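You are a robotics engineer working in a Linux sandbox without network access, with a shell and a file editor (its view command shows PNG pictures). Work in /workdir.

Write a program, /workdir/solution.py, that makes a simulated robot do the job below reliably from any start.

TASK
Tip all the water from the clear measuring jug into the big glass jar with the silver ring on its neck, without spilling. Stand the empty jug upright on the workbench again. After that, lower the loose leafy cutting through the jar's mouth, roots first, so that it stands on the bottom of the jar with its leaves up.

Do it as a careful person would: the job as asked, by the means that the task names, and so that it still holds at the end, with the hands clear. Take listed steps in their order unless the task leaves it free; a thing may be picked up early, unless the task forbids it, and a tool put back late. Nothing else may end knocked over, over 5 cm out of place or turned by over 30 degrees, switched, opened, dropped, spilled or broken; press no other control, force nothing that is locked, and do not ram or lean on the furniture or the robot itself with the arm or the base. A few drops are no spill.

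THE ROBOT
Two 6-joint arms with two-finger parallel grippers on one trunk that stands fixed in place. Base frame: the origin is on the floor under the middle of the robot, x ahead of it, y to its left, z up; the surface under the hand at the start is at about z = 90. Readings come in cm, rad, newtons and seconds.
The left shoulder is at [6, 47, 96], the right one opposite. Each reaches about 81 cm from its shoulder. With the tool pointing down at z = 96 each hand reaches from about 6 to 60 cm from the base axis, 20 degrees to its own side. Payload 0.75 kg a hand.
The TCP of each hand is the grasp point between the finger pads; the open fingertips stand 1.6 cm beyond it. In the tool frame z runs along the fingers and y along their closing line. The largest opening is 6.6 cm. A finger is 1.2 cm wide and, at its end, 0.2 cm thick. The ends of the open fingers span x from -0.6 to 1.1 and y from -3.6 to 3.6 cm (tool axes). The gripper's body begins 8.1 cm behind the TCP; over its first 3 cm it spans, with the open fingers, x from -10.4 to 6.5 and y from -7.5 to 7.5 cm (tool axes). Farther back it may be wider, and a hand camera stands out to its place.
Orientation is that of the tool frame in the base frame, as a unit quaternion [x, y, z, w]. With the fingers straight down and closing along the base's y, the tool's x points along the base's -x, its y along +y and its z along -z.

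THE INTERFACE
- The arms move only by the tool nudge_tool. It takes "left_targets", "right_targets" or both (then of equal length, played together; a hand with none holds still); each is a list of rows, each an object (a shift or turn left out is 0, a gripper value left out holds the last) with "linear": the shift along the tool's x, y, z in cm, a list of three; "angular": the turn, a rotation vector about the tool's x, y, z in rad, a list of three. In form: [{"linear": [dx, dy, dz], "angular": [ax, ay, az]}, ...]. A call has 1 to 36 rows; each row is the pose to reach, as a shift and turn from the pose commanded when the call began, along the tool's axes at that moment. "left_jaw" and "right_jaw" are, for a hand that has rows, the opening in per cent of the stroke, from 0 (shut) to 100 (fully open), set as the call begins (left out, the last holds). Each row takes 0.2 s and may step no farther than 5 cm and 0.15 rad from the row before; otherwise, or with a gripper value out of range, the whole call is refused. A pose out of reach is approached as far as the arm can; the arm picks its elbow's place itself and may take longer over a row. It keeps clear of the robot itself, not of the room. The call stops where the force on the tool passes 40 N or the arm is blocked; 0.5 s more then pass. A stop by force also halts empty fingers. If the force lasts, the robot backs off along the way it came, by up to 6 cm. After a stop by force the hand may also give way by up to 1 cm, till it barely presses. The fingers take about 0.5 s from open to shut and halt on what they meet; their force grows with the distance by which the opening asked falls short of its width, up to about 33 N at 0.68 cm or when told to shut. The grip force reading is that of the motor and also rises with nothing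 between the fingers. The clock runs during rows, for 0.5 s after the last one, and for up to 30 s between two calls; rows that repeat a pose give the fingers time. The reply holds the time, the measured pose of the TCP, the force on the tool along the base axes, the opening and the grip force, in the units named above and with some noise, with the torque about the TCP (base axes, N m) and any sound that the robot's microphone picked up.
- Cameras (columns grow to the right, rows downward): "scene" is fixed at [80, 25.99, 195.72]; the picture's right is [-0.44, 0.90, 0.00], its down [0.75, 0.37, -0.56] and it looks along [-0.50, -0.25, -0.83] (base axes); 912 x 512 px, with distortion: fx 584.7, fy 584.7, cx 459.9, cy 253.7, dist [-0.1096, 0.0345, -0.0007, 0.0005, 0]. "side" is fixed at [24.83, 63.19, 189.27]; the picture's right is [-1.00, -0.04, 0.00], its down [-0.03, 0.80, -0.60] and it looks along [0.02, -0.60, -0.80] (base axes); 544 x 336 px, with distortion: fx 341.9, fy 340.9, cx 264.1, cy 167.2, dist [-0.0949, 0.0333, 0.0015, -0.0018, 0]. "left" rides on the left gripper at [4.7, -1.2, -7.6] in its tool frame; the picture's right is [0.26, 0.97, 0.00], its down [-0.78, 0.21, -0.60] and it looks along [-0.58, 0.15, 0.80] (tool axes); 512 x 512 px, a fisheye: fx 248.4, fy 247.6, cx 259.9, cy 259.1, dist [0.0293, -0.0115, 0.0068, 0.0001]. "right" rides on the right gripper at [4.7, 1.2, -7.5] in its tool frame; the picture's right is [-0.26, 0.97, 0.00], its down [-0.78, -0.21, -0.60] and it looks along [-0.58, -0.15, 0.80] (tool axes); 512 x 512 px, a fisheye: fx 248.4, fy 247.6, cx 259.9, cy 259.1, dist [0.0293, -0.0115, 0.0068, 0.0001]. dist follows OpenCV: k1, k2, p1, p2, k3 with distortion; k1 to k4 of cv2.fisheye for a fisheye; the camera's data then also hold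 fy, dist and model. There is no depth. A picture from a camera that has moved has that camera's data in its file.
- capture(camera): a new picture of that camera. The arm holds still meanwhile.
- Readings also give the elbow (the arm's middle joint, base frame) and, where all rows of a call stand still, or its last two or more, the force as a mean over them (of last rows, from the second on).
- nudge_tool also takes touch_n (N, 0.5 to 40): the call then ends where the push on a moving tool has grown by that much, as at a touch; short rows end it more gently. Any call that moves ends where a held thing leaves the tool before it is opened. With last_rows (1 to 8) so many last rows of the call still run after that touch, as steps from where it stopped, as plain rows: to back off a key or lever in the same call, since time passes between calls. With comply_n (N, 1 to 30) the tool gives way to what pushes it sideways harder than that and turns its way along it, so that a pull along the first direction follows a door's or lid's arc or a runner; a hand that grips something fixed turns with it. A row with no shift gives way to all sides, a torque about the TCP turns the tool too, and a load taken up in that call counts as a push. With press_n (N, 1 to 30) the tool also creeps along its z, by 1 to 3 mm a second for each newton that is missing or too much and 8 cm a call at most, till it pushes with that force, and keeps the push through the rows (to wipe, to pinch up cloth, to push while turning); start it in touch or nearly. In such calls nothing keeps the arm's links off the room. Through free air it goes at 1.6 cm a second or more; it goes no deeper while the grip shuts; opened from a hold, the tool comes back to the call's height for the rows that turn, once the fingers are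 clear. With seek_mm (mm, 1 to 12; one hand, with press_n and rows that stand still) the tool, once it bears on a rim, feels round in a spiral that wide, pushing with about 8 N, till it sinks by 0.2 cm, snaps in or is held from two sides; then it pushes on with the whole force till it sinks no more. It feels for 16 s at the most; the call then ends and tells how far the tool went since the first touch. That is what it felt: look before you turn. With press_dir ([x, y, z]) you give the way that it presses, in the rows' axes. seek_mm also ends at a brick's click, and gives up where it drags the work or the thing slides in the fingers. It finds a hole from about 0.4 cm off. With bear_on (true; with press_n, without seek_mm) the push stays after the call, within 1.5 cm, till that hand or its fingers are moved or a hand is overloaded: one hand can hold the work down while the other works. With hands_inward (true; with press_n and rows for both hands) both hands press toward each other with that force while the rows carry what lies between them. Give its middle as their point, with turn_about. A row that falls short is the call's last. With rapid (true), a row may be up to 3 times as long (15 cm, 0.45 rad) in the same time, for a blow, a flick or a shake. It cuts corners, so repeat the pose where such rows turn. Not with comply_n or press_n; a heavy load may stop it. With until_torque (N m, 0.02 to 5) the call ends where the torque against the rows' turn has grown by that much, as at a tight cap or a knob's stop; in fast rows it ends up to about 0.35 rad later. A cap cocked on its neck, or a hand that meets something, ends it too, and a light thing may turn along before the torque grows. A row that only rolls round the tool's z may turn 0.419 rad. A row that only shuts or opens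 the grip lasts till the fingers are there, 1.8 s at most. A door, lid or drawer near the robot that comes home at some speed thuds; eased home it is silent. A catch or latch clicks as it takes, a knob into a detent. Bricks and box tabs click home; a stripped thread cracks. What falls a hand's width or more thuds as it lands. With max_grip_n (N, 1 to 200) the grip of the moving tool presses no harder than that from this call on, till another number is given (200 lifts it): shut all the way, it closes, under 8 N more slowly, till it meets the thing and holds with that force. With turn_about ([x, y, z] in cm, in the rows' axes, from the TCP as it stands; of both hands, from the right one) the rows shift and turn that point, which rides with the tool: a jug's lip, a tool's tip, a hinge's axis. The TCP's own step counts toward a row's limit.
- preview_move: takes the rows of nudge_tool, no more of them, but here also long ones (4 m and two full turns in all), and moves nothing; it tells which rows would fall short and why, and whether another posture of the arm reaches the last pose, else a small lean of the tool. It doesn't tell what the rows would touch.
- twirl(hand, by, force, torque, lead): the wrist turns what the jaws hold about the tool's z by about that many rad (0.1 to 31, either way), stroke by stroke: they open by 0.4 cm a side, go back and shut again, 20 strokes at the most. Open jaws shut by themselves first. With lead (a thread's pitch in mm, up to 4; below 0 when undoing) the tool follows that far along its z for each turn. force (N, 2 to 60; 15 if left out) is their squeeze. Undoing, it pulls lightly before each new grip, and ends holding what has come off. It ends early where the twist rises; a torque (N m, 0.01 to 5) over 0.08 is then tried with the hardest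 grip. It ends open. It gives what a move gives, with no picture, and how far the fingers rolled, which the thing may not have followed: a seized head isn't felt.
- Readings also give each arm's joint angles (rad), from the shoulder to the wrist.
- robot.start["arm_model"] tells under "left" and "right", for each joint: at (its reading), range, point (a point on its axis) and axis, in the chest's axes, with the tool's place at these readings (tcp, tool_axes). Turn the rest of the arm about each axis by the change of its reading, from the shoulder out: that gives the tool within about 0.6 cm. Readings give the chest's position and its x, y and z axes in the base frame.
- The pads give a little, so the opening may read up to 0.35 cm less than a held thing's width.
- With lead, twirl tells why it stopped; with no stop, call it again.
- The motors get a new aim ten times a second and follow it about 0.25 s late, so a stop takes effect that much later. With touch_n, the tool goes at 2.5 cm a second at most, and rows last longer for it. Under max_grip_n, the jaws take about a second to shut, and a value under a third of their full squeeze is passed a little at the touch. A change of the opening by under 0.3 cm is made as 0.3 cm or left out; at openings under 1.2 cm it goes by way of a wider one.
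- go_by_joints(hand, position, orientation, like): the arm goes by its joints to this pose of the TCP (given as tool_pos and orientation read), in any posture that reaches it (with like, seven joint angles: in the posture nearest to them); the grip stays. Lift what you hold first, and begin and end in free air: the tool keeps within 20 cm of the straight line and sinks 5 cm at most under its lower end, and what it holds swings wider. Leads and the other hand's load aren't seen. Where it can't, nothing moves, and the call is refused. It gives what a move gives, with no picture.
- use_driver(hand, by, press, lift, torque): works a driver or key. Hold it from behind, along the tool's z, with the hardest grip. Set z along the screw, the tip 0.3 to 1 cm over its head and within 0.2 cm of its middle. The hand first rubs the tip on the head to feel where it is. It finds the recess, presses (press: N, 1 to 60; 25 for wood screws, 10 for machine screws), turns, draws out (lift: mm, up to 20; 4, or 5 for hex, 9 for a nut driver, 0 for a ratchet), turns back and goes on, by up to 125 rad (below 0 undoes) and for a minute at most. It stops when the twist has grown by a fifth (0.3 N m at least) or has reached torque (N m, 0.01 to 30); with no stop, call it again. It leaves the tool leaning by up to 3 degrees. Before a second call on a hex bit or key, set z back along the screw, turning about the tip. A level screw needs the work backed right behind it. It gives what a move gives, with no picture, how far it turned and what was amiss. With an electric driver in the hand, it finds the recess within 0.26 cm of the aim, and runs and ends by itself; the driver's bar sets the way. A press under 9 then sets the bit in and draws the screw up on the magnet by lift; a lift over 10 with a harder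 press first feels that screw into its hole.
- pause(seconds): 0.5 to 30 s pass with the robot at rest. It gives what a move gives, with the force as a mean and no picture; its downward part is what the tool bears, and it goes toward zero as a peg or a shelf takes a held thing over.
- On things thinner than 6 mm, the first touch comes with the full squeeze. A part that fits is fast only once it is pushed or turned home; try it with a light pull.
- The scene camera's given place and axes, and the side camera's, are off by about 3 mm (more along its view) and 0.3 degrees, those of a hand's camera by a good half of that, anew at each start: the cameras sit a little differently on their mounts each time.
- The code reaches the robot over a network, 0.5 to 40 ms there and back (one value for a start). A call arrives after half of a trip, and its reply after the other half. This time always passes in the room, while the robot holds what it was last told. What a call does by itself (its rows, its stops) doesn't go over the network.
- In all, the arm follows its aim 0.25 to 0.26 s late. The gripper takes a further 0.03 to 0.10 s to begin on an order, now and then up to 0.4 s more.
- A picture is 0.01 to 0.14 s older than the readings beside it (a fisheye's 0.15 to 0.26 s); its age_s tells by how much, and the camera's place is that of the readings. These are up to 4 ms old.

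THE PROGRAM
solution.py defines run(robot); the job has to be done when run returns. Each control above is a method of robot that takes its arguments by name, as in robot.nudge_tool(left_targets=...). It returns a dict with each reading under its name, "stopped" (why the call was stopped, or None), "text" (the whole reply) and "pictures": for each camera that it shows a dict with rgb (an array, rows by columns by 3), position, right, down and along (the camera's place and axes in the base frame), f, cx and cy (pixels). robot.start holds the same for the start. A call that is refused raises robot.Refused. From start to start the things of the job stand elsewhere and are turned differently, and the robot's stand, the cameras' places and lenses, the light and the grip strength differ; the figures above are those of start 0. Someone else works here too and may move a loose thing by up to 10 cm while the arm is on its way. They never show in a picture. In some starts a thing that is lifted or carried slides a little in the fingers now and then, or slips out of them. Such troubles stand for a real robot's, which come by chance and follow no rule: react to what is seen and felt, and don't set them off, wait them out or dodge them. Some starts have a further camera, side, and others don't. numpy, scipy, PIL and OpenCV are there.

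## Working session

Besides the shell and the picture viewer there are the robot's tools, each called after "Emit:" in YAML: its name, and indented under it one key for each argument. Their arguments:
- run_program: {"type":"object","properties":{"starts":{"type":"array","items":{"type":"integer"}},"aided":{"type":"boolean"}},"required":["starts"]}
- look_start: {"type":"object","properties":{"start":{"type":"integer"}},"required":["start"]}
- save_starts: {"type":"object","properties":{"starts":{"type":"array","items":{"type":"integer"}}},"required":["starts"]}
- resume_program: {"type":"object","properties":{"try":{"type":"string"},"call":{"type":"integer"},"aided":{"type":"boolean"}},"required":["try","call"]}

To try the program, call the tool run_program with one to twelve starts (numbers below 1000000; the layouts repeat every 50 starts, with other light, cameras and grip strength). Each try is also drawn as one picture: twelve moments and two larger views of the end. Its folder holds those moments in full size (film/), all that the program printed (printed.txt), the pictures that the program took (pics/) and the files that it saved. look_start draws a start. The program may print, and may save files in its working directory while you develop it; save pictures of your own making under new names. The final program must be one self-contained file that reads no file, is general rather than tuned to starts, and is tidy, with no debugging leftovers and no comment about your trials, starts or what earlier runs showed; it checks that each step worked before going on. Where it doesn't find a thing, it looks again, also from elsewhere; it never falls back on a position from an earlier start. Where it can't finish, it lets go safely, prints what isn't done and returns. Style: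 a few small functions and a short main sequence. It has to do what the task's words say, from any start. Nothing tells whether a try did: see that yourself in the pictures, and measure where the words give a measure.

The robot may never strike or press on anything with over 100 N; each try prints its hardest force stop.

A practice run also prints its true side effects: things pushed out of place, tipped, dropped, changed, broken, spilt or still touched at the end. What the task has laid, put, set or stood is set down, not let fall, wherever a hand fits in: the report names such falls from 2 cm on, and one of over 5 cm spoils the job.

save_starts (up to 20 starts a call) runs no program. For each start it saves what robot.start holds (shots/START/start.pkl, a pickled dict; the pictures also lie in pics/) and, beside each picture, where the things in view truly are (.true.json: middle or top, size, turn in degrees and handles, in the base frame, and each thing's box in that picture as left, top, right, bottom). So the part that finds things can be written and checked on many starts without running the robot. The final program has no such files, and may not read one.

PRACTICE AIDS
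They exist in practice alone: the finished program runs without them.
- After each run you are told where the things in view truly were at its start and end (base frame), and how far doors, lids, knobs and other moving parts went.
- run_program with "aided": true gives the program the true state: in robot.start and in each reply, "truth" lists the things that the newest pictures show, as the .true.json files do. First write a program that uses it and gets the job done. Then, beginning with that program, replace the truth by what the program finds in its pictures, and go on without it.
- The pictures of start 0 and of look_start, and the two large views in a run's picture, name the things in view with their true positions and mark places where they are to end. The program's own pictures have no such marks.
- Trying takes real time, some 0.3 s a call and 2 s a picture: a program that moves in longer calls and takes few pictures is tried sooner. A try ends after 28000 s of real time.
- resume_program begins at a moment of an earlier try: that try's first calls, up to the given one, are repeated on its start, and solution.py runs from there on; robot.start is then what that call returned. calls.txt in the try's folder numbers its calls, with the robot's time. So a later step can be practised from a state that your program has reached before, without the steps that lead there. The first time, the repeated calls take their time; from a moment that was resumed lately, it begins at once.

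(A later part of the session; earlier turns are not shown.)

Emit:
run_program:
  starts: [26,2,3,4,5,7,8,10,11,12,13,14]
  aided: true

```text
start 26: the program ran to its end; ended at 759 s after 404 calls; force stops 1, the hardest at 40 N; side effects: none; picture: runs/015_start26/film.png
truly, at the start (base frame, cm): measuring jug middle [44.5, 25.8, 97.2], turned -176.0 degrees; big mason jar middle [55.9, -3.5, 98.7], turned -79.0 degrees; workbench top top [73.5, -23.0, 90.0], turned -90.0 degrees; pothos cutting middle [55.5, -21.0, 103.9], turned -71.0 degrees; mason jar top [55.9, -3.5, 90.4], turned -79.0 degrees; bottle opener middle [50.5, 55.4, 90.6], turned -146.0 degrees; case clip middle [62.8, 57.1, 91.3], turned to -0.0 degrees (shut 0.0, open 90.0); pliers middle [66.4, -49.1, 90.8], turned -90.0 degrees
truly, at the end (base frame, cm): measuring jug middle [44.2, 16.3, 97.2], turned -173.0 degrees; big mason jar middle [55.9, -3.5, 98.7], turned -79.0 degrees; workbench top top [73.5, -23.0, 90.0], turned -90.0 degrees; pothos cutting middle [53.0, 0.4, 104.3], turned -80.0 degrees; mason jar top [55.9, -3.5, 90.4], turned -79.0 degrees
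truly, parts that move: case clip turns from 0 (shut) to 90 (open) degrees: -0 at the start, -0 to -0 on the way, -0 at the end; kitchen scale tare button slides from 0 (shut) to 2 (open) mm: -0 at the start, -0 to -0 on the way, -0 at the end; key ring turns from -5 (shut) to 150 (open) degrees: -0.5 at the start, -0.5 to -0.5 on the way, -0.5 at the end; second drone motor turns from 0 (shut) to 360 (open) degrees: -0 at the start, -0 to -0 on the way, -0 at the end; second drone motor turns from 0 (shut) to 360 (open) degrees: -0 at the start, -0 to -0 on the way, -0 at the end; second drone motor turns from 0 (shut) to 360 (open) degrees: -0 at the start, -0 to -0 on the way, -0 at the end; second drone motor turns from 0 (shut) to 360 (open) degrees: -0 at the start, -0 to -0 on the way, -0 at the end; second drone motor turns from 0 (shut) to 360 (open) degrees: -0 at the start, -0 to -0 on the way, -0 at the end
pour: the right arm was stopped: stopped in row 4 (right hand): the force on the tool passed its limit at 40 N (the readings are from after the stop); the commanded pose is now the measured one

start 2: the program ran to its end; ended at 331 s after 214 calls; force stops 0; side effects: none; picture: runs/015_start2/film.png
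truly, at the start (base frame, cm): measuring jug middle [40.3, 26.0, 97.2], turned 155.0 degrees; big mason jar middle [35.1, 1.1, 98.7], turned 119.0 degrees; workbench top top [63.5, -23.0, 90.0], turned -90.0 degrees; pothos cutting middle [39.2, -17.2, 103.9], turned 134.0 degrees; mason jar top [35.1, 1.1, 90.4], turned 119.0 degrees; bottle opener middle [40.5, 55.4, 90.6], turned -146.0 degrees; key ring middle [43.7, 57.5, 90.3], turned to -0.5 degrees (shut -5.0, open 150.0); case clip middle [52.8, 57.1, 91.3], turned to -0.0 degrees (shut 0.0, open 90.0); pliers middle [56.4, -49.1, 90.8], turned -90.0 degrees; second drone motor middle [56.7, -31.2, 91.9], turned to -0.0 degrees (shut 0.0, open 360.0); 9 mm heat-shrink tube middle [61.2, 52.9, 90.6], turned -90.0 degrees; 9 mm heat-shrink tube middle [61.1, 53.9, 90.6], turned -90.0 degrees; 9 mm heat-shrink tube middle [61.1, 54.9, 90.6], turned -90.0 degrees; 9 mm heat-shrink tube middle [61.2, 55.9, 90.6], turned -90.0 degrees; 9 mm heat-shrink tube middle [61.2, 56.9, 90.6], turned -90.0 degrees; 9 mm heat-shrink tube middle [61.2, 57.9, 90.6], turned -90.0 degrees
truly, at the end (base frame, cm): measuring jug middle [41.1, 26.0, 97.2], turned 157.0 degrees; big mason jar middle [35.1, 1.1, 98.7], turned 119.0 degrees; workbench top top [63.5, -23.0, 90.0], turned -90.0 degrees; pothos cutting middle [37.3, 5.2, 104.3], turned -136.0 degrees; mason jar top [35.1, 1.1, 90.4], turned 119.0 degrees; jar ring middle [35.1, 1.1, 106.6], turned 119.0 degrees; bottle opener middle [40.5, 55.4, 90.6], turned -146.0 degrees
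truly, parts that move: key ring turns from -5 (shut) to 150 (open) degrees: -0.5 at the start, -0.5 to -0.5 on the way, -0.5 at the end; case clip turns from 0 (shut) to 90 (open) degrees: -0 at the start, -0 to -0 on the way, -0 at the end; second drone motor turns from 0 (shut) to 360 (open) degrees: -0 at the start, -0 to -0 on the way, -0 at the end; kitchen scale tare button slides from 0 (shut) to 2 (open) mm: -0 at the start, -0 to -0 on the way, -0 at the end; second drone motor turns from 0 (shut) to 360 (open) degrees: -0 at the start, -0 to -0 on the way, -0 at the end; second drone motor turns from 0 (shut) to 360 (open) degrees: -0 at the start, -0 to -0 on the way, -0 at the end

start 3: the program ran to its end; ended at 345 s after 227 calls; force stops 0; side effects: none; picture: runs/015_start3/film.png
truly, at the start (base frame, cm): measuring jug middle [30.6, 19.7, 97.2], turned -82.0 degrees; big mason jar middle [40.7, -2.7, 98.7], turned -111.0 degrees; workbench top top [58.5, -23.0, 90.0], turned -90.0 degrees; pothos cutting middle [33.5, -18.7, 103.9], turned -19.0 degrees; mason jar top [40.7, -2.7, 90.4], turned -111.0 degrees; bottle opener middle [35.5, 55.4, 90.6], turned -146.0 degrees; key ring middle [38.7, 57.5, 90.3], turned to -0.5 degrees (shut -5.0, open 150.0); case clip middle [47.8, 57.1, 91.3], turned to -0.0 degrees (shut 0.0, open 90.0); pliers middle [51.4, -49.1, 90.8], turned -90.0 degrees; 4 mm heat-shrink tube middle [50.8, 52.6, 90.7], turned -90.0 degrees; 4 mm heat-shrink tube middle [51.0, 53.1, 90.7], turned -90.0 degrees; 4 mm heat-shrink tube middle [51.1, 53.5, 90.7], turned -90.0 degrees; 4 mm heat-shrink tube middle [51.0, 53.9, 90.7], turned -90.0 degrees; 4 mm heat-shrink tube middle [51.1, 54.3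, 90.7], turned -90.0 degrees; 4 mm heat-shrink tube middle [51.0, 54.7, 90.7], turned -90.0 degrees; 4 mm heat-shrink tube middle [50.9, 55.1, 90.7], turned -89.0 degrees
truly, at the end (base frame, cm): measuring jug middle [30.7, 19.4, 97.2], turned -82.0 degrees; big mason jar middle [40.7, -2.7, 98.7], turned -111.0 degrees; workbench top top [58.5, -23.0, 90.0], turned -90.0 degrees; pothos cutting middle [36.4, 0.4, 104.4], turned -56.0 degrees; mason jar top [40.7, -2.7, 90.4], turned -111.0 degrees; bottle opener middle [35.5, 55.4, 90.6], turned -146.0 degrees; key ring middle [38.7, 57.5, 90.3], turned to -0.5 degrees (shut -5.0, open 150.0); jar ring middle [40.7, -2.7, 106.6], turned -111.0 degrees; second drone motor middle [51.7, -31.2, 91.9], turned to -0.0 degrees (shut 0.0, open 360.0)
truly, parts that move: key ring turns from -5 (shut) to 150 (open) degrees: -0.5 at the start, -0.5 to -0.5 on the way, -0.5 at the end; case clip turns from 0 (shut) to 90 (open) degrees: -0 at the start, -0 to -0 on the way, -0 at the end; second drone motor turns from 0 (shut) to 360 (open) degrees: -0 at the start, -0 to -0 on the way, -0 at the end; kitchen scale tare button slides from 0 (shut) to 2 (open) mm: -0 at the start, -0 to -0 on the way, -0 at the end; second drone motor turns from 0 (shut) to 360 (open) degrees: -0 at the start, -0 to -0 on the way, -0 at the end; second drone motor turns from 0 (shut) to 360 (open) degrees: -0 at the start, -0 to -0 on the way, -0 at the end; second drone motor turns from 0 (shut) to 360 (open) degrees: -0 at the start, -0 to -0 on the way, -0 at the end; second drone motor turns from 0 (shut) to 360 (open) degrees: -0 at the start, -0 to -0 on the way, -0 at the end

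start 4: the program ran to its end; ended at 357 s after 230 calls; force stops 0; side effects: none; picture: runs/015_start4/film.png
truly, at the start (base frame, cm): measuring jug middle [46.6, 26.8, 97.2], turned -92.0 degrees; big mason jar middle [40.5, -2.7, 98.7], turned 100.0 degrees; workbench top top [68.5, -28.0, 90.0], turned -90.0 degrees; pothos cutting middle [41.1, -38.7, 103.9], turned 164.0 degrees; mason jar top [40.5, -2.7, 90.4], turned 100.0 degrees; bottle opener middle [45.5, 50.4, 90.6], turned -146.0 degrees; case clip middle [57.8, 52.1, 91.3], turned to -0.0 degrees (shut 0.0, open 90.0); 4 mm heat-shrink tube middle [60.8, 47.6, 90.7], turned -90.0 degrees; 4 mm heat-shrink tube middle [61.0, 48.1, 90.7], turned -90.0 degrees; 4 mm heat-shrink tube middle [60.8, 50.5, 90.7], turned -90.0 degrees; 4 mm heat-shrink tube middle [60.7, 50.9, 90.7], turned -90.0 degrees; 4 mm heat-shrink tube middle [60.9, 50.1, 90.7], turned -89.0 degrees; 4 mm heat-shrink tube middle [61.1, 48.5, 90.7], turned -90.0 degrees; 4 mm heat-shrink tube middle [61.0, 48.9, 90.7], turned -90.0 degrees; 4 mm heat-shrink tube middle [61.0, 49.7, 90.7], turned -90.0 degrees; 4 mm heat-shrink tube middle [61.1, 49.3, 90.7], turned -90.0 degrees
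truly, at the end (base frame, cm): measuring jug middle [47.0, 27.0, 97.2], turned -92.0 degrees; big mason jar middle [40.5, -2.7, 98.7], turned 100.0 degrees; workbench top top [68.5, -28.0, 90.0], turned -90.0 degrees; pothos cutting middle [39.2, 2.3, 104.3], turned -93.0 degrees; mason jar top [40.5, -2.7, 90.4], turned 100.0 degrees; bottle opener middle [45.5, 50.4, 90.6], turned -146.0 degrees; jar ring middle [40.5, -2.7, 106.6], turned 100.0 degrees
truly, parts that move: case clip turns from 0 (shut) to 90 (open) degrees: -0 at the start, -0 to -0 on the way, -0 at the end; second drone motor turns from 0 (shut) to 360 (open) degrees: -0 at the start, -0 to -0 on the way, -0 at the end; kitchen scale tare button slides from 0 (shut) to 2 (open) mm: -0 at the start, -0 to -0 on the way, -0 at the end; key ring turns from -5 (shut) to 150 (open) degrees: -0.5 at the start, -0.5 to -0.5 on the way, -0.5 at the end; second drone motor turns from 0 (shut) to 360 (open) degrees: -0 at the start, -0 to -0 on the way, -0 at the end; second drone motor turns from 0 (shut) to 360 (open) degrees: -0 at the start, -0 to -0 on the way, -0 at the end

start 5: the program ran to its end; ended at 316 s after 212 calls; force stops 0; side effects: none; picture: runs/015_start5/film.png
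truly, at the start (base frame, cm): measuring jug middle [37.0, 26.3, 97.2], turned 170.0 degrees; big mason jar middle [31.6, 1.7, 98.7], turned 30.0 degrees; workbench top top [58.5, -23.0, 90.0], turned -90.0 degrees; pothos cutting middle [29.4, -25.8, 103.9], turned 139.0 degrees; mason jar top [31.6, 1.7, 90.4], turned 30.0 degrees; bottle opener middle [35.5, 55.4, 90.6], turned -146.0 degrees; key ring middle [38.7, 57.5, 90.3], turned to -0.5 degrees (shut -5.0, open 150.0); case clip middle [47.8, 57.1, 91.3], turned to -0.0 degrees (shut 0.0, open 90.0); pliers middle [51.4, -49.1, 90.8], turned -90.0 degrees; second drone motor middle [51.7, -31.2, 91.9], turned to -0.0 degrees (shut 0.0, open 360.0); 9 mm heat-shrink tube middle [56.2, 52.9, 90.6], turned -90.0 degrees; 9 mm heat-shrink tube middle [56.1, 53.9, 90.6], turned -90.0 degrees; 9 mm heat-shrink tube middle [56.1, 54.9, 90.6], turned -90.0 degrees; 9 mm heat-shrink tube middle [56.2, 55.9, 90.6], turned -90.0 degrees; 9 mm heat-shrink tube middle [56.2, 56.9, 90.6], turned -90.0 degrees; 9 mm heat-shrink tube middle [56.2, 57.9, 90.6], turned -90.0 degrees
truly, at the end (base frame, cm): measuring jug middle [37.2, 26.3, 97.2], turned 172.0 degrees; big mason jar middle [31.6, 1.7, 98.7], turned 30.0 degrees; workbench top top [58.5, -23.0, 90.0], turned -90.0 degrees; pothos cutting middle [35.8, 4.4, 104.3], turned -170.0 degrees; mason jar top [31.6, 1.7, 90.4], turned 30.0 degrees; bottle opener middle [35.5, 55.4, 90.6], turned -146.0 degrees; jar ring middle [31.6, 1.7, 106.6], turned 30.0 degrees; second drone motor middle [51.7, -31.2, 91.9], turned to -0.0 degrees (shut 0.0, open 360.0); pliers middle [51.4, -49.1, 90.8], turned -90.0 degrees
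truly, parts that move: key ring turns from -5 (shut) to 150 (open) degrees: -0.5 at the start, -0.5 to -0.5 on the way, -0.5 at the end; case clip turns from 0 (shut) to 90 (open) degrees: -0 at the start, -0 to -0 on the way, -0 at the end; second drone motor turns from 0 (shut) to 360 (open) degrees: -0 at the start, -0 to -0 on the way, -0 at the end; kitchen scale tare button slides from 0 (shut) to 2 (open) mm: -0 at the start, -0 to -0 on the way, -0 at the end; second drone motor turns from 0 (shut) to 360 (open) degrees: -0 at the start, -0 to -0 on the way, -0 at the end; second drone motor turns from 0 (shut) to 360 (open) degrees: -0 at the start, -0 to -0 on the way, -0 at the end

start 7: the program ran to its end; ended at 549 s after 178 calls; force stops 0; side effects: jug tipped; spilled 6 ml or g; jug was dropped, not set down; something was spilt; picture: runs/015_start7/film.png
truly, at the start (base frame, cm): measuring jug middle [33.7, 24.4, 97.2], turned -178.0 degrees; big mason jar middle [43.3, 2.6, 98.7], turned 167.0 degrees; workbench top top [58.5, -23.0, 90.0], turned -90.0 degrees; pothos cutting middle [34.2, -35.6, 103.9], turned 67.0 degrees; mason jar top [43.3, 2.6, 90.4], turned 167.0 degrees; bottle opener middle [35.5, 55.4, 90.6], turned -146.0 degrees; key ring middle [38.7, 57.5, 90.3], turned to -0.5 degrees (shut -5.0, open 150.0); case clip middle [47.8, 57.1, 91.3], turned to -0.0 degrees (shut 0.0, open 90.0); pliers middle [51.4, -49.1, 90.8], turned -90.0 degrees; 4 mm heat-shrink tube middle [51.0, 53.1, 90.7], turned -90.0 degrees; 4 mm heat-shrink tube middle [51.1, 54.3, 90.7], turned -90.0 degrees; 4 mm heat-shrink tube middle [51.0, 54.7, 90.7], turned -90.0 degrees; 4 mm heat-shrink tube middle [51.1,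 56.4, 90.7], turned -90.0 degrees; 4 mm heat-shrink tube middle [50.8, 57.2, 90.7], turned -89.0 degrees; 4 mm heat-shrink tube middle [51.1, 58.0, 90.7], turned -90.0 degrees; 4 mm heat-shrink tube middle [50.9, 59.3, 90.7], turned -90.0 degrees
truly, at the end (base frame, cm): measuring jug middle [29.8, 7.1, 94.8], turned -125.0 degrees; big mason jar middle [43.3, 2.6, 98.7], turned 167.0 degrees; workbench top top [58.5, -23.0, 90.0], turned -90.0 degrees; pothos cutting middle [34.2, -35.6, 103.9], turned 67.0 degrees; mason jar top [43.3, 2.6, 90.4], turned 167.0 degrees; bottle opener middle [35.5, 55.4, 90.6], turned -146.0 degrees; key ring middle [38.7, 57.5, 90.3], turned to -0.5 degrees (shut -5.0, open 150.0); second drone motor middle [51.7, -31.2, 91.9], turned to -0.0 degrees (shut 0.0, open 360.0); jar ring middle [43.3, 2.6, 106.6], turned 167.0 degrees
truly, parts that move: key ring turns from -5 (shut) to 150 (open) degrees: -0.5 at the start, -0.5 to -0.5 on the way, -0.5 at the end; case clip turns from 0 (shut) to 90 (open) degrees: -0 at the start, -0 to -0 on the way, -0 at the end; second drone motor turns from 0 (shut) to 360 (open) degrees: -0 at the start, -0 to -0 on the way, -0 at the end; kitchen scale tare button slides from 0 (shut) to 2 (open) mm: -0 at the start, -0 to -0 on the way, -0 at the end; second drone motor turns from 0 (shut) to 360 (open) degrees: -0 at the start, -0 to -0 on the way, -0 at the end; second drone motor turns from 0 (shut) to 360 (open) degrees: -0 at the start, -0 to -0 on the way, -0 at the end
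pour: the jug is not seen in the fingers
pour: the jug is not to be found
pour: the jug is not to be found
pour: the jug is not to be found
Not done: pour, stand jug, plant

start 8: the program ran to its end; ended at 323 s after 220 calls; force stops 0; side effects: none; picture: runs/015_start8/film.png
truly, at the start (base frame, cm): measuring jug middle [32.1, 33.5, 97.2], turned -158.0 degrees; big mason jar middle [28.5, -8.6, 98.7], turned -115.0 degrees; workbench top top [58.5, -18.0, 90.0], turned -90.0 degrees; pothos cutting middle [33.1, -26.1, 103.9], turned 77.0 degrees; mason jar top [28.5, -8.6, 90.4], turned -115.0 degrees; bottle opener middle [35.5, 60.4, 90.6], turned -146.0 degrees; key ring middle [38.7, 62.5, 90.3], turned to -0.5 degrees (shut -5.0, open 150.0); pliers middle [51.4, -44.1, 90.8], turned -90.0 degrees; case clip middle [47.8, 62.1, 91.3], turned to -0.0 degrees (shut 0.0, open 90.0); kitchen scale tare button middle [53.9, 31.5, 91.9], slid to -0.0 (shut 0.0, open 0.2); sponge middle [58.0, -53.5, 91.6]; 9 mm heat-shrink tube middle [56.2, 57.9, 90.6], turned -90.0 degrees; 9 mm heat-shrink tube middle [56.1, 58.9, 90.6], turned -90.0 degrees; second drone motor middle [51.7, -26.2, 91.9], turned to -0.0 degrees (shut 0.0, open 360.0); 9 mm heat-shrink tube middle [56.1, 59.9, 90.6], turned -90.0 degrees; 9 mm heat-shrink tube middle [56.2, 60.9, 90.6], turned -90.0 degrees
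truly, at the end (base frame, cm): measuring jug middle [32.8, 34.0, 97.2], turned -157.0 degrees; big mason jar middle [28.4, -8.3, 98.7], turned -115.0 degrees; workbench top top [58.5, -18.0, 90.0], turned -90.0 degrees; pothos cutting middle [32.5, -11.1, 104.3], turned 121.0 degrees; mason jar top [28.4, -8.3, 90.4], turned -115.0 degrees; jar ring middle [28.4, -8.3, 106.6], turned -115.0 degrees; bottle opener middle [35.5, 60.4, 90.6], turned -146.0 degrees; pliers middle [51.4, -44.1, 90.8], turned -90.0 degrees
truly, parts that move: key ring turns from -5 (shut) to 150 (open) degrees: -0.5 at the start, -0.5 to -0.5 on the way, -0.5 at the end; case clip turns from 0 (shut) to 90 (open) degrees: -0 at the start, -0 to -0 on the way, -0 at the end; kitchen scale tare button slides from 0 (shut) to 2 (open) mm: -0 at the start, -0 to -0 on the way, -0 at the end; second drone motor turns from 0 (shut) to 360 (open) degrees: -0 at the start, -0 to -0 on the way, -0 at the end; second drone motor turns from 0 (shut) to 360 (open) degrees: -0 at the start, -0 to -0 on the way, -0 at the end; second drone motor turns from 0 (shut) to 360 (open) degrees: -0 at the start, -0 to -0 on the way, -0 at the end; second drone motor turns from 0 (shut) to 360 (open) degrees: -0 at the start, -0 to -0 on the way, -0 at the end; second drone motor turns from 0 (shut) to 360 (open) degrees: -0 at the start, -0 to -0 on the way, -0 at the end

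start 10: the program ran to its end; ended at 554 s after 176 calls; force stops 0; side effects: jug tipped; jug was dropped, not set down; picture: runs/015_start10/film.png
truly, at the start (base frame, cm): measuring jug middle [47.8, 29.0, 97.2], turned -128.0 degrees; big mason jar middle [39.8, 5.3, 98.7], turned 172.0 degrees; workbench top top [68.5, -18.0, 90.0], turned -90.0 degrees; pothos cutting middle [39.6, -33.4, 103.9], turned 103.0 degrees; mason jar top [39.8, 5.3, 90.4], turned 172.0 degrees; bottle opener middle [45.5, 60.4, 90.6], turned -146.0 degrees; case clip middle [57.8, 62.1, 91.3], turned to -0.0 degrees (shut 0.0, open 90.0); pliers middle [61.4, -44.1, 90.8], turned -90.0 degrees; jar ring middle [39.8, 5.3, 106.6], turned 172.0 degrees; kitchen scale tare button middle [63.9, 31.5, 91.9], slid to -0.0 (shut 0.0, open 0.2); second drone motor middle [61.7, -26.2, 91.9], turned to -0.0 degrees (shut 0.0, open 360.0)
truly, at the end (base frame, cm): measuring jug middle [57.3, -36.1, 4.8], turned -25.0 degrees; big mason jar middle [39.8, 5.3, 98.7], turned 172.0 degrees; workbench top top [68.5, -18.0, 90.0], turned -90.0 degrees; pothos cutting middle [39.6, -33.4, 103.9], turned 103.0 degrees; mason jar top [39.8, 5.3, 90.4], turned 172.0 degrees; jar ring middle [39.8, 5.3, 106.6], turned 172.0 degrees
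truly, parts that move: case clip turns from 0 (shut) to 90 (open) degrees: -0 at the start, -0 to -0 on the way, -0 at the end; kitchen scale tare button slides from 0 (shut) to 2 (open) mm: -0 at the start, -0 to -0 on the way, -0 at the end; second drone motor turns from 0 (shut) to 360 (open) degrees: -0 at the start, -0 to -0 on the way, -0 at the end; second drone motor turns from 0 (shut) to 360 (open) degrees: -0 at the start, -0 to -0 on the way, -0 at the end; second drone motor turns from 0 (shut) to 360 (open) degrees: -0 at the start, -0 to -0 on the way, -0 at the end
pour: the left arm was stopped: stopped in row 8 (left hand): the held thing left the tool; the commanded pose is now the measured one
pour: the jug is not to be found
pour: the jug is not to be found
pour: the jug is not to be found
Not done: pour, stand jug, plant

start 11: the program ran to its end; ended at 355 s after 225 calls; force stops 0; side effects: none; picture: runs/015_start11/film.png
truly, at the start (base frame, cm): measuring jug middle [34.3, 34.5, 97.2], turned -55.0 degrees; big mason jar middle [34.8, 3.4, 98.7], turned 56.0 degrees; workbench top top [58.5, -18.0, 90.0], turned -90.0 degrees; pothos cutting middle [29.4, -13.2, 103.9], turned -23.0 degrees; mason jar top [34.8, 3.4, 90.4], turned 56.0 degrees; bottle opener middle [35.5, 60.4, 90.6], turned -146.0 degrees; key ring middle [38.7, 62.5, 90.3], turned to -0.5 degrees (shut -5.0, open 150.0); pliers middle [51.4, -44.1, 90.8], turned -90.0 degrees; case clip middle [47.8, 62.1, 91.3], turned to -0.0 degrees (shut 0.0, open 90.0); 4 mm heat-shrink tube middle [50.8, 57.6, 90.7], turned -90.0 degrees; 4 mm heat-shrink tube middle [51.0, 58.1, 90.7], turned -90.0 degrees; 4 mm heat-shrink tube middle [51.1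, 58.5, 90.7], turned -90.0 degrees; 4 mm heat-shrink tube middle [51.0, 58.9, 90.7], turned -90.0 degrees; 4 mm heat-shrink tube middle [51.1, 59.3, 90.7], turned -90.0 degrees; 4 mm heat-shrink tube middle [51.0, 59.7, 90.7], turned -90.0 degrees; 4 mm heat-shrink tube middle [50.9, 60.1, 90.7], turned -89.0 degrees
truly, at the end (base frame, cm): measuring jug middle [35.4, 35.2, 97.2], turned -57.0 degrees; big mason jar middle [34.8, 3.4, 98.7], turned 56.0 degrees; workbench top top [58.5, -18.0, 90.0], turned -90.0 degrees; pothos cutting middle [30.8, 6.3, 104.3], turned -56.0 degrees; mason jar top [34.8, 3.4, 90.4], turned 56.0 degrees; jar ring middle [34.8, 3.4, 106.6], turned 56.0 degrees; bottle opener middle [35.5, 60.4, 90.6], turned -146.0 degrees; pliers middle [51.4, -44.1, 90.8], turned -90.0 degrees; second drone motor middle [51.7, -26.2, 91.9], turned to -0.0 degrees (shut 0.0, open 360.0)
truly, parts that move: key ring turns from -5 (shut) to 150 (open) degrees: -0.5 at the start, -0.5 to -0.5 on the way, -0.5 at the end; case clip turns from 0 (shut) to 90 (open) degrees: -0 at the start, -0 to -0 on the way, -0 at the end; second drone motor turns from 0 (shut) to 360 (open) degrees: -0 at the start, -0 to -0 on the way, -0 at the end; kitchen scale tare button slides from 0 (shut) to 2 (open) mm: -0 at the start, -0 to -0 on the way, -0 at the end; second drone motor turns from 0 (shut) to 360 (open) degrees: -0 at the start, -0 to -0 on the way, -0 at the end; second drone motor turns from 0 (shut) to 360 (open) degrees: -0 at the start, -0 to -0 on the way, -0 at the end; second drone motor turns from 0 (shut) to 360 (open) degrees: -0 at the start, -0 to -0 on the way, -0 at the end; second drone motor turns from 0 (shut) to 360 (open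) degrees: -0 at the start, -0 to -0 on the way, -0 at the end

start 12: the program ran to its end; ended at 330 s after 216 calls; force stops 0; side effects: none; picture: runs/015_start12/film.png
truly, at the start (base frame, cm): measuring jug middle [42.5, 22.6, 97.2], turned 180.0 degrees; big mason jar middle [44.3, -1.6, 98.7], turned 67.0 degrees; workbench top top [63.5, -23.0, 90.0], turned -90.0 degrees; pothos cutting middle [35.8, -22.3, 103.9], turned -53.0 degrees; mason jar top [44.3, -1.6, 90.4], turned 67.0 degrees; bottle opener middle [40.5, 55.4, 90.6], turned -146.0 degrees; case clip middle [52.8, 57.1, 91.3], turned to -0.0 degrees (shut 0.0, open 90.0); pliers middle [56.4, -49.1, 90.8], turned -90.0 degrees; 4 mm heat-shrink tube middle [55.8, 52.6, 90.7], turned -90.0 degrees; 4 mm heat-shrink tube middle [56.0, 53.1, 90.7], turned -90.0 degrees; 4 mm heat-shrink tube middle [56.1, 53.5, 90.7], turned -90.0 degrees; 4 mm heat-shrink tube middle [56.0, 53.9, 90.7], turned -90.0 degrees; 4 mm heat-shrink tube middle [56.1, 54.3, 90.7], turned -90.0 degrees; 4 mm heat-shrink tube middle [56.0, 54.7, 90.7], turned -90.0 degrees; 4 mm heat-shrink tube middle [55.9, 55.1, 90.7], turned -89.0 degrees; 4 mm heat-shrink tube middle [55.8, 55.5, 90.7], turned -90.0 degrees
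truly, at the end (base frame, cm): measuring jug middle [42.2, 23.2, 97.2], turned 180.0 degrees; big mason jar middle [44.3, -1.6, 98.7], turned 67.0 degrees; workbench top top [63.5, -23.0, 90.0], turned -90.0 degrees; pothos cutting middle [40.1, 1.3, 104.3], turned -55.0 degrees; mason jar top [44.3, -1.6, 90.4], turned 67.0 degrees
truly, parts that move: case clip turns from 0 (shut) to 90 (open) degrees: -0 at the start, -0 to -0 on the way, -0 at the end; second drone motor turns from 0 (shut) to 360 (open) degrees: -0 at the start, -0 to -0 on the way, -0 at the end; kitchen scale tare button slides from 0 (shut) to 2 (open) mm: -0 at the start, -0 to -0 on the way, -0 at the end; key ring turns from -5 (shut) to 150 (open) degrees: -0.5 at the start, -0.5 to -0.5 on the way, -0.5 at the end; second drone motor turns from 0 (shut) to 360 (open) degrees: -0 at the start, -0 to -0 on the way, -0 at the end; second drone motor turns from 0 (shut) to 360 (open) degrees: -0 at the start, -0 to -0 on the way, -0 at the end; second drone motor turns from 0 (shut) to 360 (open) degrees: -0 at the start, -0 to -0 on the way, -0 at the end; second drone motor turns from 0 (shut) to 360 (open) degrees: -0 at the start, -0 to -0 on the way, -0 at the end

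start 13: the program ran to its end; ended at 326 s after 222 calls; force stops 0; side effects: none; picture: runs/015_start13/film.png
truly, at the start (base frame, cm): measuring jug middle [38.0, 30.2, 97.2], turned 6.0 degrees; big mason jar middle [43.8, 6.5, 98.7], turned -80.0 degrees; workbench top top [63.5, -18.0, 90.0], turned -90.0 degrees; pothos cutting middle [41.0, -23.0, 103.9], turned -47.0 degrees; mason jar top [43.8, 6.5, 90.4], turned -80.0 degrees; bottle opener middle [40.5, 60.4, 90.6], turned -146.0 degrees; pliers middle [56.4, -44.1, 90.8], turned -90.0 degrees; case clip middle [52.8, 62.1, 91.3], turned to -0.0 degrees (shut 0.0, open 90.0); 4 mm heat-shrink tube middle [56.0, 58.1, 90.7], turned -90.0 degrees; 4 mm heat-shrink tube middle [56.0, 59.7, 90.7], turned -90.0 degrees; 4 mm heat-shrink tube middle [56.0, 61.8, 90.7], turned -89.0 degrees; 4 mm heat-shrink tube middle [55.9, 64.3, 90.7], turned -90.0 degrees; 4 mm heat-shrink tube middle [55.7, 65.2, 90.7], turned -90.0 degrees; 4 mm heat-shrink tube middle [56.2, 64.8, 90.7], turned -90.0 degrees; second drone motor middle [56.7, -26.2, 91.9], turned to -0.0 degrees (shut 0.0, open 360.0); sponge middle [63.0, -53.5, 91.6]
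truly, at the end (base frame, cm): measuring jug middle [38.9, 30.3, 97.2], turned -1.0 degrees; big mason jar middle [43.8, 6.5, 98.7], turned -80.0 degrees; workbench top top [63.5, -18.0, 90.0], turned -90.0 degrees; pothos cutting middle [40.5, 3.0, 104.3], turned 21.0 degrees; mason jar top [43.8, 6.5, 90.4], turned -80.0 degrees; jar ring middle [43.8, 6.5, 106.6], turned -80.0 degrees
truly, parts that move: case clip turns from 0 (shut) to 90 (open) degrees: -0 at the start, -0 to -0 on the way, -0 at the end; second drone motor turns from 0 (shut) to 360 (open) degrees: -0 at the start, -0 to -0 on the way, -0 at the end; kitchen scale tare button slides from 0 (shut) to 2 (open) mm: -0 at the start, -0 to -0 on the way, -0 at the end; second drone motor turns from 0 (shut) to 360 (open) degrees: -0 at the start, -0 to -0 on the way, -0 at the end; second drone motor turns from 0 (shut) to 360 (open) degrees: -0 at the start, -0 to -0 on the way, -0 at the end; second drone motor turns from 0 (shut) to 360 (open) degrees: -0 at the start, -0 to -0 on the way, -0 at the end; second drone motor turns from 0 (shut) to 360 (open) degrees: -0 at the start, -0 to -0 on the way, -0 at the end

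start 14: the program ran to its end; ended at 502 s after 299 calls; force stops 0; side effects: none; picture: runs/015_start14/film.png
truly, at the start (base frame, cm): measuring jug middle [31.0, 36.7, 97.2], turned 75.0 degrees; big mason jar middle [33.1, 6.1, 98.7], turned -49.0 degrees; workbench top top [58.5, -18.0, 90.0], turned -90.0 degrees; pothos cutting middle [35.5, -23.6, 103.9], turned 15.0 degrees; mason jar top [33.1, 6.1, 90.4], turned -49.0 degrees; bottle opener middle [35.5, 60.4, 90.6], turned -146.0 degrees; key ring middle [38.7, 62.5, 90.3], turned to -0.5 degrees (shut -5.0, open 150.0); pliers middle [51.4, -44.1, 90.8], turned -90.0 degrees; case clip middle [47.8, 62.1, 91.3], turned to -0.0 degrees (shut 0.0, open 90.0); 4 mm heat-shrink tube middle [50.8, 57.6, 90.7], turned -90.0 degrees; 4 mm heat-shrink tube middle [51.0, 58.1, 90.7], turned -90.0 degrees; 4 mm heat-shrink tube middle [51.0, 57.4, 90.4], turned -90.0 degrees; 4 mm heat-shrink tube middle [51.1, 58.5, 90.7], turned -90.0 degrees; 4 mm heat-shrink tube middle [51.0, 58.9, 90.7], turned -90.0 degrees; 4 mm heat-shrink tube middle [51.1, 59.3, 90.7], turned -90.0 degrees; 4 mm heat-shrink tube middle [51.0, 59.7, 90.7], turned -90.0 degrees
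truly, at the end (base frame, cm): measuring jug middle [31.7, 37.0, 97.2], turned 77.0 degrees; big mason jar middle [33.1, 6.1, 98.7], turned -48.0 degrees; workbench top top [58.5, -18.0, 90.0], turned -90.0 degrees; pothos cutting middle [27.9, 5.4, 104.3], turned -12.0 degrees; mason jar top [33.1, 6.1, 90.4], turned -48.0 degrees; jar ring middle [33.1, 6.1, 106.6], turned -48.0 degrees; bottle opener middle [35.5, 60.4, 90.6], turned -146.0 degrees; pliers middle [51.4, -44.1, 90.8], turned -90.0 degrees
truly, parts that move: key ring turns from -5 (shut) to 150 (open) degrees: -0.5 at the start, -0.5 to -0.5 on the way, -0.5 at the end; case clip turns from 0 (shut) to 90 (open) degrees: -0 at the start, -0 to -0 on the way, -0 at the end; second drone motor turns from 0 (shut) to 360 (open) degrees: -0 at the start, -0 to -0 on the way, -0 at the end; kitchen scale tare button slides from 0 (shut) to 2 (open) mm: -0 at the start, -0 to -0 on the way, -0 at the end; second drone motor turns from 0 (shut) to 360 (open) degrees: -0 at the start, -0 to -0 on the way, -0 at the end; second drone motor turns from 0 (shut) to 360 (open) degrees: -0 at the start, -0 to -0 on the way, -0 at the end; second drone motor turns from 0 (shut) to 360 (open) degrees: -0 at the start, -0 to -0 on the way, -0 at the end
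plant: the jar has moved
plant: the right arm was stopped: stopped in row 5 (right hand): the held thing left the tool; the commanded pose is now the measured one
```

```bash
cd /workdir; for s in 7 10; do grep -v 'survey\|let_go' runs/015_start$s/log.txt | sed -E 's/jar\/[slr]:[-0-9.*]+ //g' | cut -c1-240 | head -24; echo; done
```

```text
  plan jug 0.78 ('left', array([ 9.5, -0.6,  9.7]), 5, -178)
1 n14 t50 pour>fetch>grip jug/s:0.88*1.0 jug/l:0.79*0.5 jug/r:0.88*1.0 ev 3.0 | err [ 0.17 -0.12 -0.02  0.79] jar [-0.19  0.12] b [ 1.  -1.2 -0.1  5.8  4.5  3. ] [ 0.3 -0.2  0.1  1.3  0.4 -1.4]
2 n19 t55 pour>fetch>grip jug/s:0.87*1.0 jug/l:0.79*0.4 jug/r:0.83*1.0 ev 2.9 | err [ 0.15 -0.04 -0.04  0.27] jar [-0.2   0.02] b [ 0.8 -1.4 -0.1  6.3  3.   1.5] [ 0.2 -0.3  0.2  1.1  0.5 -1.3]
3 n25 t61 pour>fetch>grip jug/s:0.84*1.0 jug/l:0.75*0.4 jug/r:0.81*1.0 ev 2.8 | err [ 0.08 -0.05 -0.04  0.59] jar [-0.12  0.04] b [ 1.1 -1.5 -0.1  5.1  5.   3.6] [ 0.2 -0.3  0.1  1.2  0.5 -1.2]
4 n33 t70 pour>fetch jug/s:0.84*0.9 jug/l:0.85*0.2 jug/r:0.77*0.9 ev 2.5 | tilt 4 true [-0.61 22.67 18.24] err [ 0.09 -0.12 -0.19] was [-0.34 -0.75  0.39] rot [-1. -0. -1.] w 0.62 b [ 1.4 -1.2 -0.1  3.3  6.   2.2]
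  plan jug 1.0 ('left', array([9.43, 0.18, 9.59]), 5, -177)
5 n40 t84 pour>fetch jug/s:0.83*0.9 jug/l:0.76*0.2 jug/r:0.89*0.9 ev 2.9 | tilt 4 true [-0.56 22.5  18.63] err [ 0.02  0.15 -0.2 ] was [-0.02 -0.01 -0.18] rot [ 1. -0.  1.] w 0.62 b [ 1.6 -1.2 -0.   3.9  5.7  3.5]
6 n45 t90 pour>fetch jug/s:0.88*0.9 jug/l:0.83*0.2 jug/r:0.82*0.4 ev 2.0 | tilt 3 true [-10.04  12.42  20.93] err [-0.04 -0.1  -0.1 ] was [0.28 0.07 0.02] rot [-1.  0. -0.] w 0.62 b [ 1.6 -1.4 -0.3  5.5  5.5  4.5]
7 n50 t96 pour>fetch jug/s:0.85*0.8 jug/l:0.98*0.2 jug/r:0.86*0.5 ev 2.0 | tilt 10 true [-9.16  0.39 20.87] err [-0.28  0.07 -0.13] was [-0.12 -0.97 -0.12] rot [1. 1. 1.] w 0.5 b [ 1.9 -1.5  0.1  5.3  5.6  4.8]
8 n57 t103 pour jug/s:0.88*0.8 jug/l:0.94*0.2 jug/r:0.60*0.7 ev 1.8 | tilt 23 true [-5.81 -0.31 20.14] err [-0.05 -0.05 -0.22] was [-0.45 -0.07  0.29] rot [-0. -0. -1.] w 0.5 b [ 1.4 -1.2 -0.2  5.3  4.1  6.3]
9 n64 t111 pour jug/s:0.83*0.8 jug/l:0.85*0.2 jug/r:0.69*0.7 ev 1.9 | tilt 33 true [-3.72  0.17 21.71] err [ 0.14  0.1  -0.11] was [-0.18 -0.28 -0.01] rot [ 0. -0. -0.] w 0.5 b [ 1.4 -0.8  0.1  4.1  4.9  7.3]
10 n71 t118 pour jug/s:0.82*0.7 jug/l:0.82*0.2 jug/r:0.69*0.8 ev 1.8 | tilt 47 true [-1.89 -0.   20.8 ] err [0.17 0.29 0.18] was [-0.12 -0.06  0.54] rot [ 0.  0. -0.] w 0.5 b [ 1.2 -0.4  0.1  2.   4.3  7.1]
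11 n78 t126 pour jug/s:0.74*0.7 jug/l:0.77*0.2 jug/r:0.59*0.8 ev 1.5 | tilt 58 true [-1.05 -0.24 20.18] err [-0.14  0.07  0.08] was [0.29 0.13 0.43] rot [-0. -1. -1.] w 0.5 b [ 1.3 -0.3  0.4  1.5  5.7  5.4]
12 n85 t136 pour jug/s:0.61*0.5 jug/l:0.85*0.2 jug/r:0.71*0.7 ev 0.9 | tilt 70 true [-0.77 -0.31 19.48] err [-0.24  0.04 -0.03] was [-0.84  0.17  0.51] rot [ 1. -2. -1.] w 0.5 b [0.8 0.4 0.5 1.  3.2 2.8]
13 n92 t144 pour jug/s:0.50*0.5 jug/l:0.86*0.2 jug/r:0.55*0.7 ev 0.7 | tilt 80 true [-0.49  0.02 19.67] err [0.02 0.37 0.21] was [-0.3  -0.14  0.12] rot [-1.  0. -0.] w 0.5 b [ 1.   0.6  0.4 -1.3  3.2  5.3]
14 n101 t159 pour jug/s:0.46*0.5 jug/l:0.67*0.2 jug/r:0.70*0.8 ev 0.9 | tilt 102 true [-0.68 -0.34 18.99] err [-0.1   0.76  0.13] was [-0.28  0.27  0.75] rot [ 0. -0.  2.] w 0.38 b [ 0.4  1.   0.6 -3.2  1.5  6.3]
  release jug est z 29.16 true 18.799999999999997 tilt 103 Fz [-6.9, -10.4, -10.0, -11.3, -10.4, -10.9]
  !! moved 102 measuring jug [37.4, 2.1, 118.9] 2.0 -> [39.1, 2.5, 117.0] -147.0 tilt 87
  !! moved 103 measuring jug [39.1, 2.5, 117.0] -147.0 -> [40.7, 3.4, 115.5] -164.0 tilt 81
  !! moved 104 measuring jug [40.7, 3.4, 115.5] -164.0 -> [40.2, 5.9, 117.0] -172.0 tilt 79
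  !! moved 105 measuring jug [40.2, 5.9, 117.0] -172.0 -> [40.3, 9.3, 117.2] 176.0 tilt 77
  !! moved 106 measuring jug [40.3, 9.3, 117.2] 176.0 -> [40.6, 9.7, 117.2] -171.0 tilt 75
  !! moved 110 measuring jug [40.2, 9.8, 117.2] -168.0 -> [29.8, 7.1, 94.8] -125.0 tilt 86
end 178 t 549.0 real 1605 [([29.8, 7.1, 94.8], -125.0, 86), ([43.3, 2.6, 98.7], 167.0, 0), ([34.2, -35.6, 103.9], 67.0, 0)]

  plan jug 0.48 ('left', array([ 9.5 , -0.6 ,  8.61]), 55, -151)
1 n14 t47 pour>fetch>grip jug/s:0.84*1.0 jug/l:0.69*0.6 jug/r:0.39*0.9 ev 2.1 | err [-0.18 -0.13  0.01  0.95] jar [-0.17 -0.15] b [ 0.   0.1 -0.5  0.1  2.   0.1] [-0.1  0.3 -0.1 -3.4  0.1 -0.4]
2 n19 t52 pour>fetch>grip jug/s:0.83*1.0 jug/l:0.77*0.5 jug/r:0.10*0.8 ev 2.0 | err [-0.34  0.01  0.05  1.15] jar [ 0.09 -0.13] b [ 0.4 -0.3 -0.7  0.9  2.4  3.3] [-0.2  0.5 -0.1 -4.2 -0.1  0.7]
3 n24 t57 pour>fetch>grip jug/s:0.82*1.0 jug/l:0.86*0.5 jug/r:0.12*0.8 ev 2.0 | err [-0.16  0.24  0.04  1.18] jar [ 0.14 -0.35] b [ 0.7 -0.5 -1.   2.7  2.   5.6] [-0.2  0.6 -0.1 -4.6 -0.   1.3]
  !! moved 25 measuring jug [47.9, 29.1, 97.2] -128.0 -> [49.6, 28.8, 97.2] -123.0 tilt 0
  !! moved 26 measuring jug [49.6, 28.8, 97.2] -123.0 -> [49.9, 28.6, 97.2] -123.0 tilt 0
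  !! moved 30 measuring jug [49.8, 28.5, 97.3] -123.0 -> [49.8, 28.2, 97.3] -124.0 tilt 1
4 n36 t72 pour>fetch jug/s:0.36*0.9 jug/l:0.25*0.3 jug/r:0.47*0.8 ev 0.3 | tilt 11 true [14.33 31.34 13.91] err [1.27 0.35 4.32] was [-0.33  0.26  6.94] rot [ 2. -4. -8.] w 0.85 b [-0.6 -0.5 -1.2  5.1 -0.7  0.5]
  plan jug 0.8 ('left', array([ 9.52, -0.41,  8.12]), 51, -144)
5 n43 t83 pour>fetch jug/s:0.54*0.9 jug/l:0.42*0.3 jug/r:0.27*0.9 ev 0.7 | tilt 11 true [14.21 31.49 14.02] err [1.68 0.69 1.65] was [ 1.31 -0.13  4.41] rot [-7. -3. -4.] w 0.85 b [ 0.   0.4  0.4  0.7 -0.4  0.1]
6 n48 t92 pour>fetch jug/s:0.83*1.0 jug/l:0.50*0.3 jug/r:0.83*1.0 ev 2.7 | tilt 4 true [-11.92  18.2   19.49] err [0.52 0.34 0.36] was [ 0.26 -0.22  2.21] rot [-1.  0. -1.] w 0.87 b [-0.   0.3  1.2 -3.2  0.3  2.3]
7 n53 t100 pour>fetch jug/s:0.77*0.9 jug/l:0.53*0.3 jug/r:0.59*0.7 ev 2.0 | tilt 10 true [-9.09 -6.64 19.62] err [ 0.24 -0.57 -0.22] was [ 0.78 -0.18  0.71] rot [-0.  1. -5.] w 0.87 b [ 1.1 -0.2  1.   0.3  5.   3.5]
8 n60 t108 pour jug/s:0.83*1.0 jug/l:0.66*0.3 jug/r:0.80*0.9 ev 2.6 | tilt 23 true [-5.36 -3.39 21.04] err [ 0.11 -0.07 -0.22] was [-0.   -0.5   0.02] rot [-1.  1. -0.] w 0.87 b [ 0.5  0.1  1.  -2.2  3.8  2.2]
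9 n67 t116 pour jug/s:0.83*0.9 jug/l:0.66*0.4 jug/r:0.66*1.0 ev 2.3 | tilt 35 true [-3.42 -2.31 21.34] err [ 0.3  -0.11 -0.15] was [ 0.38  0.37 -0.07] rot [-2. -1. -2.] w 0.87 b [ 0.7 -0.1  0.5 -0.5  2.6  3.1]
10 n74 t123 pour jug/s:0.76*0.8 jug/l:0.59*0.4 jug/r:0.70*0.9 ev 1.8 | tilt 45 true [-1.71 -1.25 21.22] err [-0.11  0.33 -0.01] was [ 0.16 -0.05  0.06] rot [-0. -0.  1.] w 0.87 b [ 0.4  0.1  0.5 -3.   1.  -1.2]
11 n81 t132 pour jug/s:0.87*0.7 jug/l:0.61*0.4 jug/r:0.78*0.9 ev 1.6 | tilt 55 true [-0.62 -0.11 21.09] err [ 0.01  0.07 -0.19] was [-0.26 -0.55 -0.45] rot [-2. -0.  0.] w 0.85 b [ 0.5  0.4  0.4 -2.9  3.1 -0.7]
12 n88 t143 pour jug/s:0.79*0.5 jug/l:0.66*0.3 jug/r:0.70*0.9 ev 1.2 | tilt 65 true [-0.3   0.38 21.04] err [ 0.13 -0.19  0.06] was [-0.25 -0.56 -0.73] rot [ 0. -1. -0.] w 0.83 b [ 0.4  0.1  0.2 -1.8  0.3 -2.8]
13 n95 t153 pour jug/s:0.64*0.5 jug/l:0.84*0.3 jug/r:0.69*0.9 ev 1.1 | tilt 78 true [-0.76  0.21 20.44] err [0.11 0.63 0.15] was [-0.38 -0.5   0.03] rot [-2. -0.  2.] w 0.81 b [ 0.5  0.3  0.3 -2.1  0.1 -1.5]
  !! call 99 nudge_tool pour ['heard: thud', 'stopped in row 8 (left hand): the held thing left the tool; the commanded pose is now the measured one']
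  release jug est z 29.03 true -90.5 tilt 114 Fz [4.4, 0.5, -1.1, 4.8, 1.8, 2.6, 1.7]
  !! moved 100 measuring jug [34.1, -24.0, 11.5] 176.0 -> [57.3, -36.1, 4.8] -25.0 tilt 86
end 176 t 553.6 real 1528 [([57.3, -36.1, 4.8], -25.0, 86), ([39.8, 5.3, 98.7], 172.0, 0), ([39.6, -33.4, 103.9], 103.0, 0)]
```

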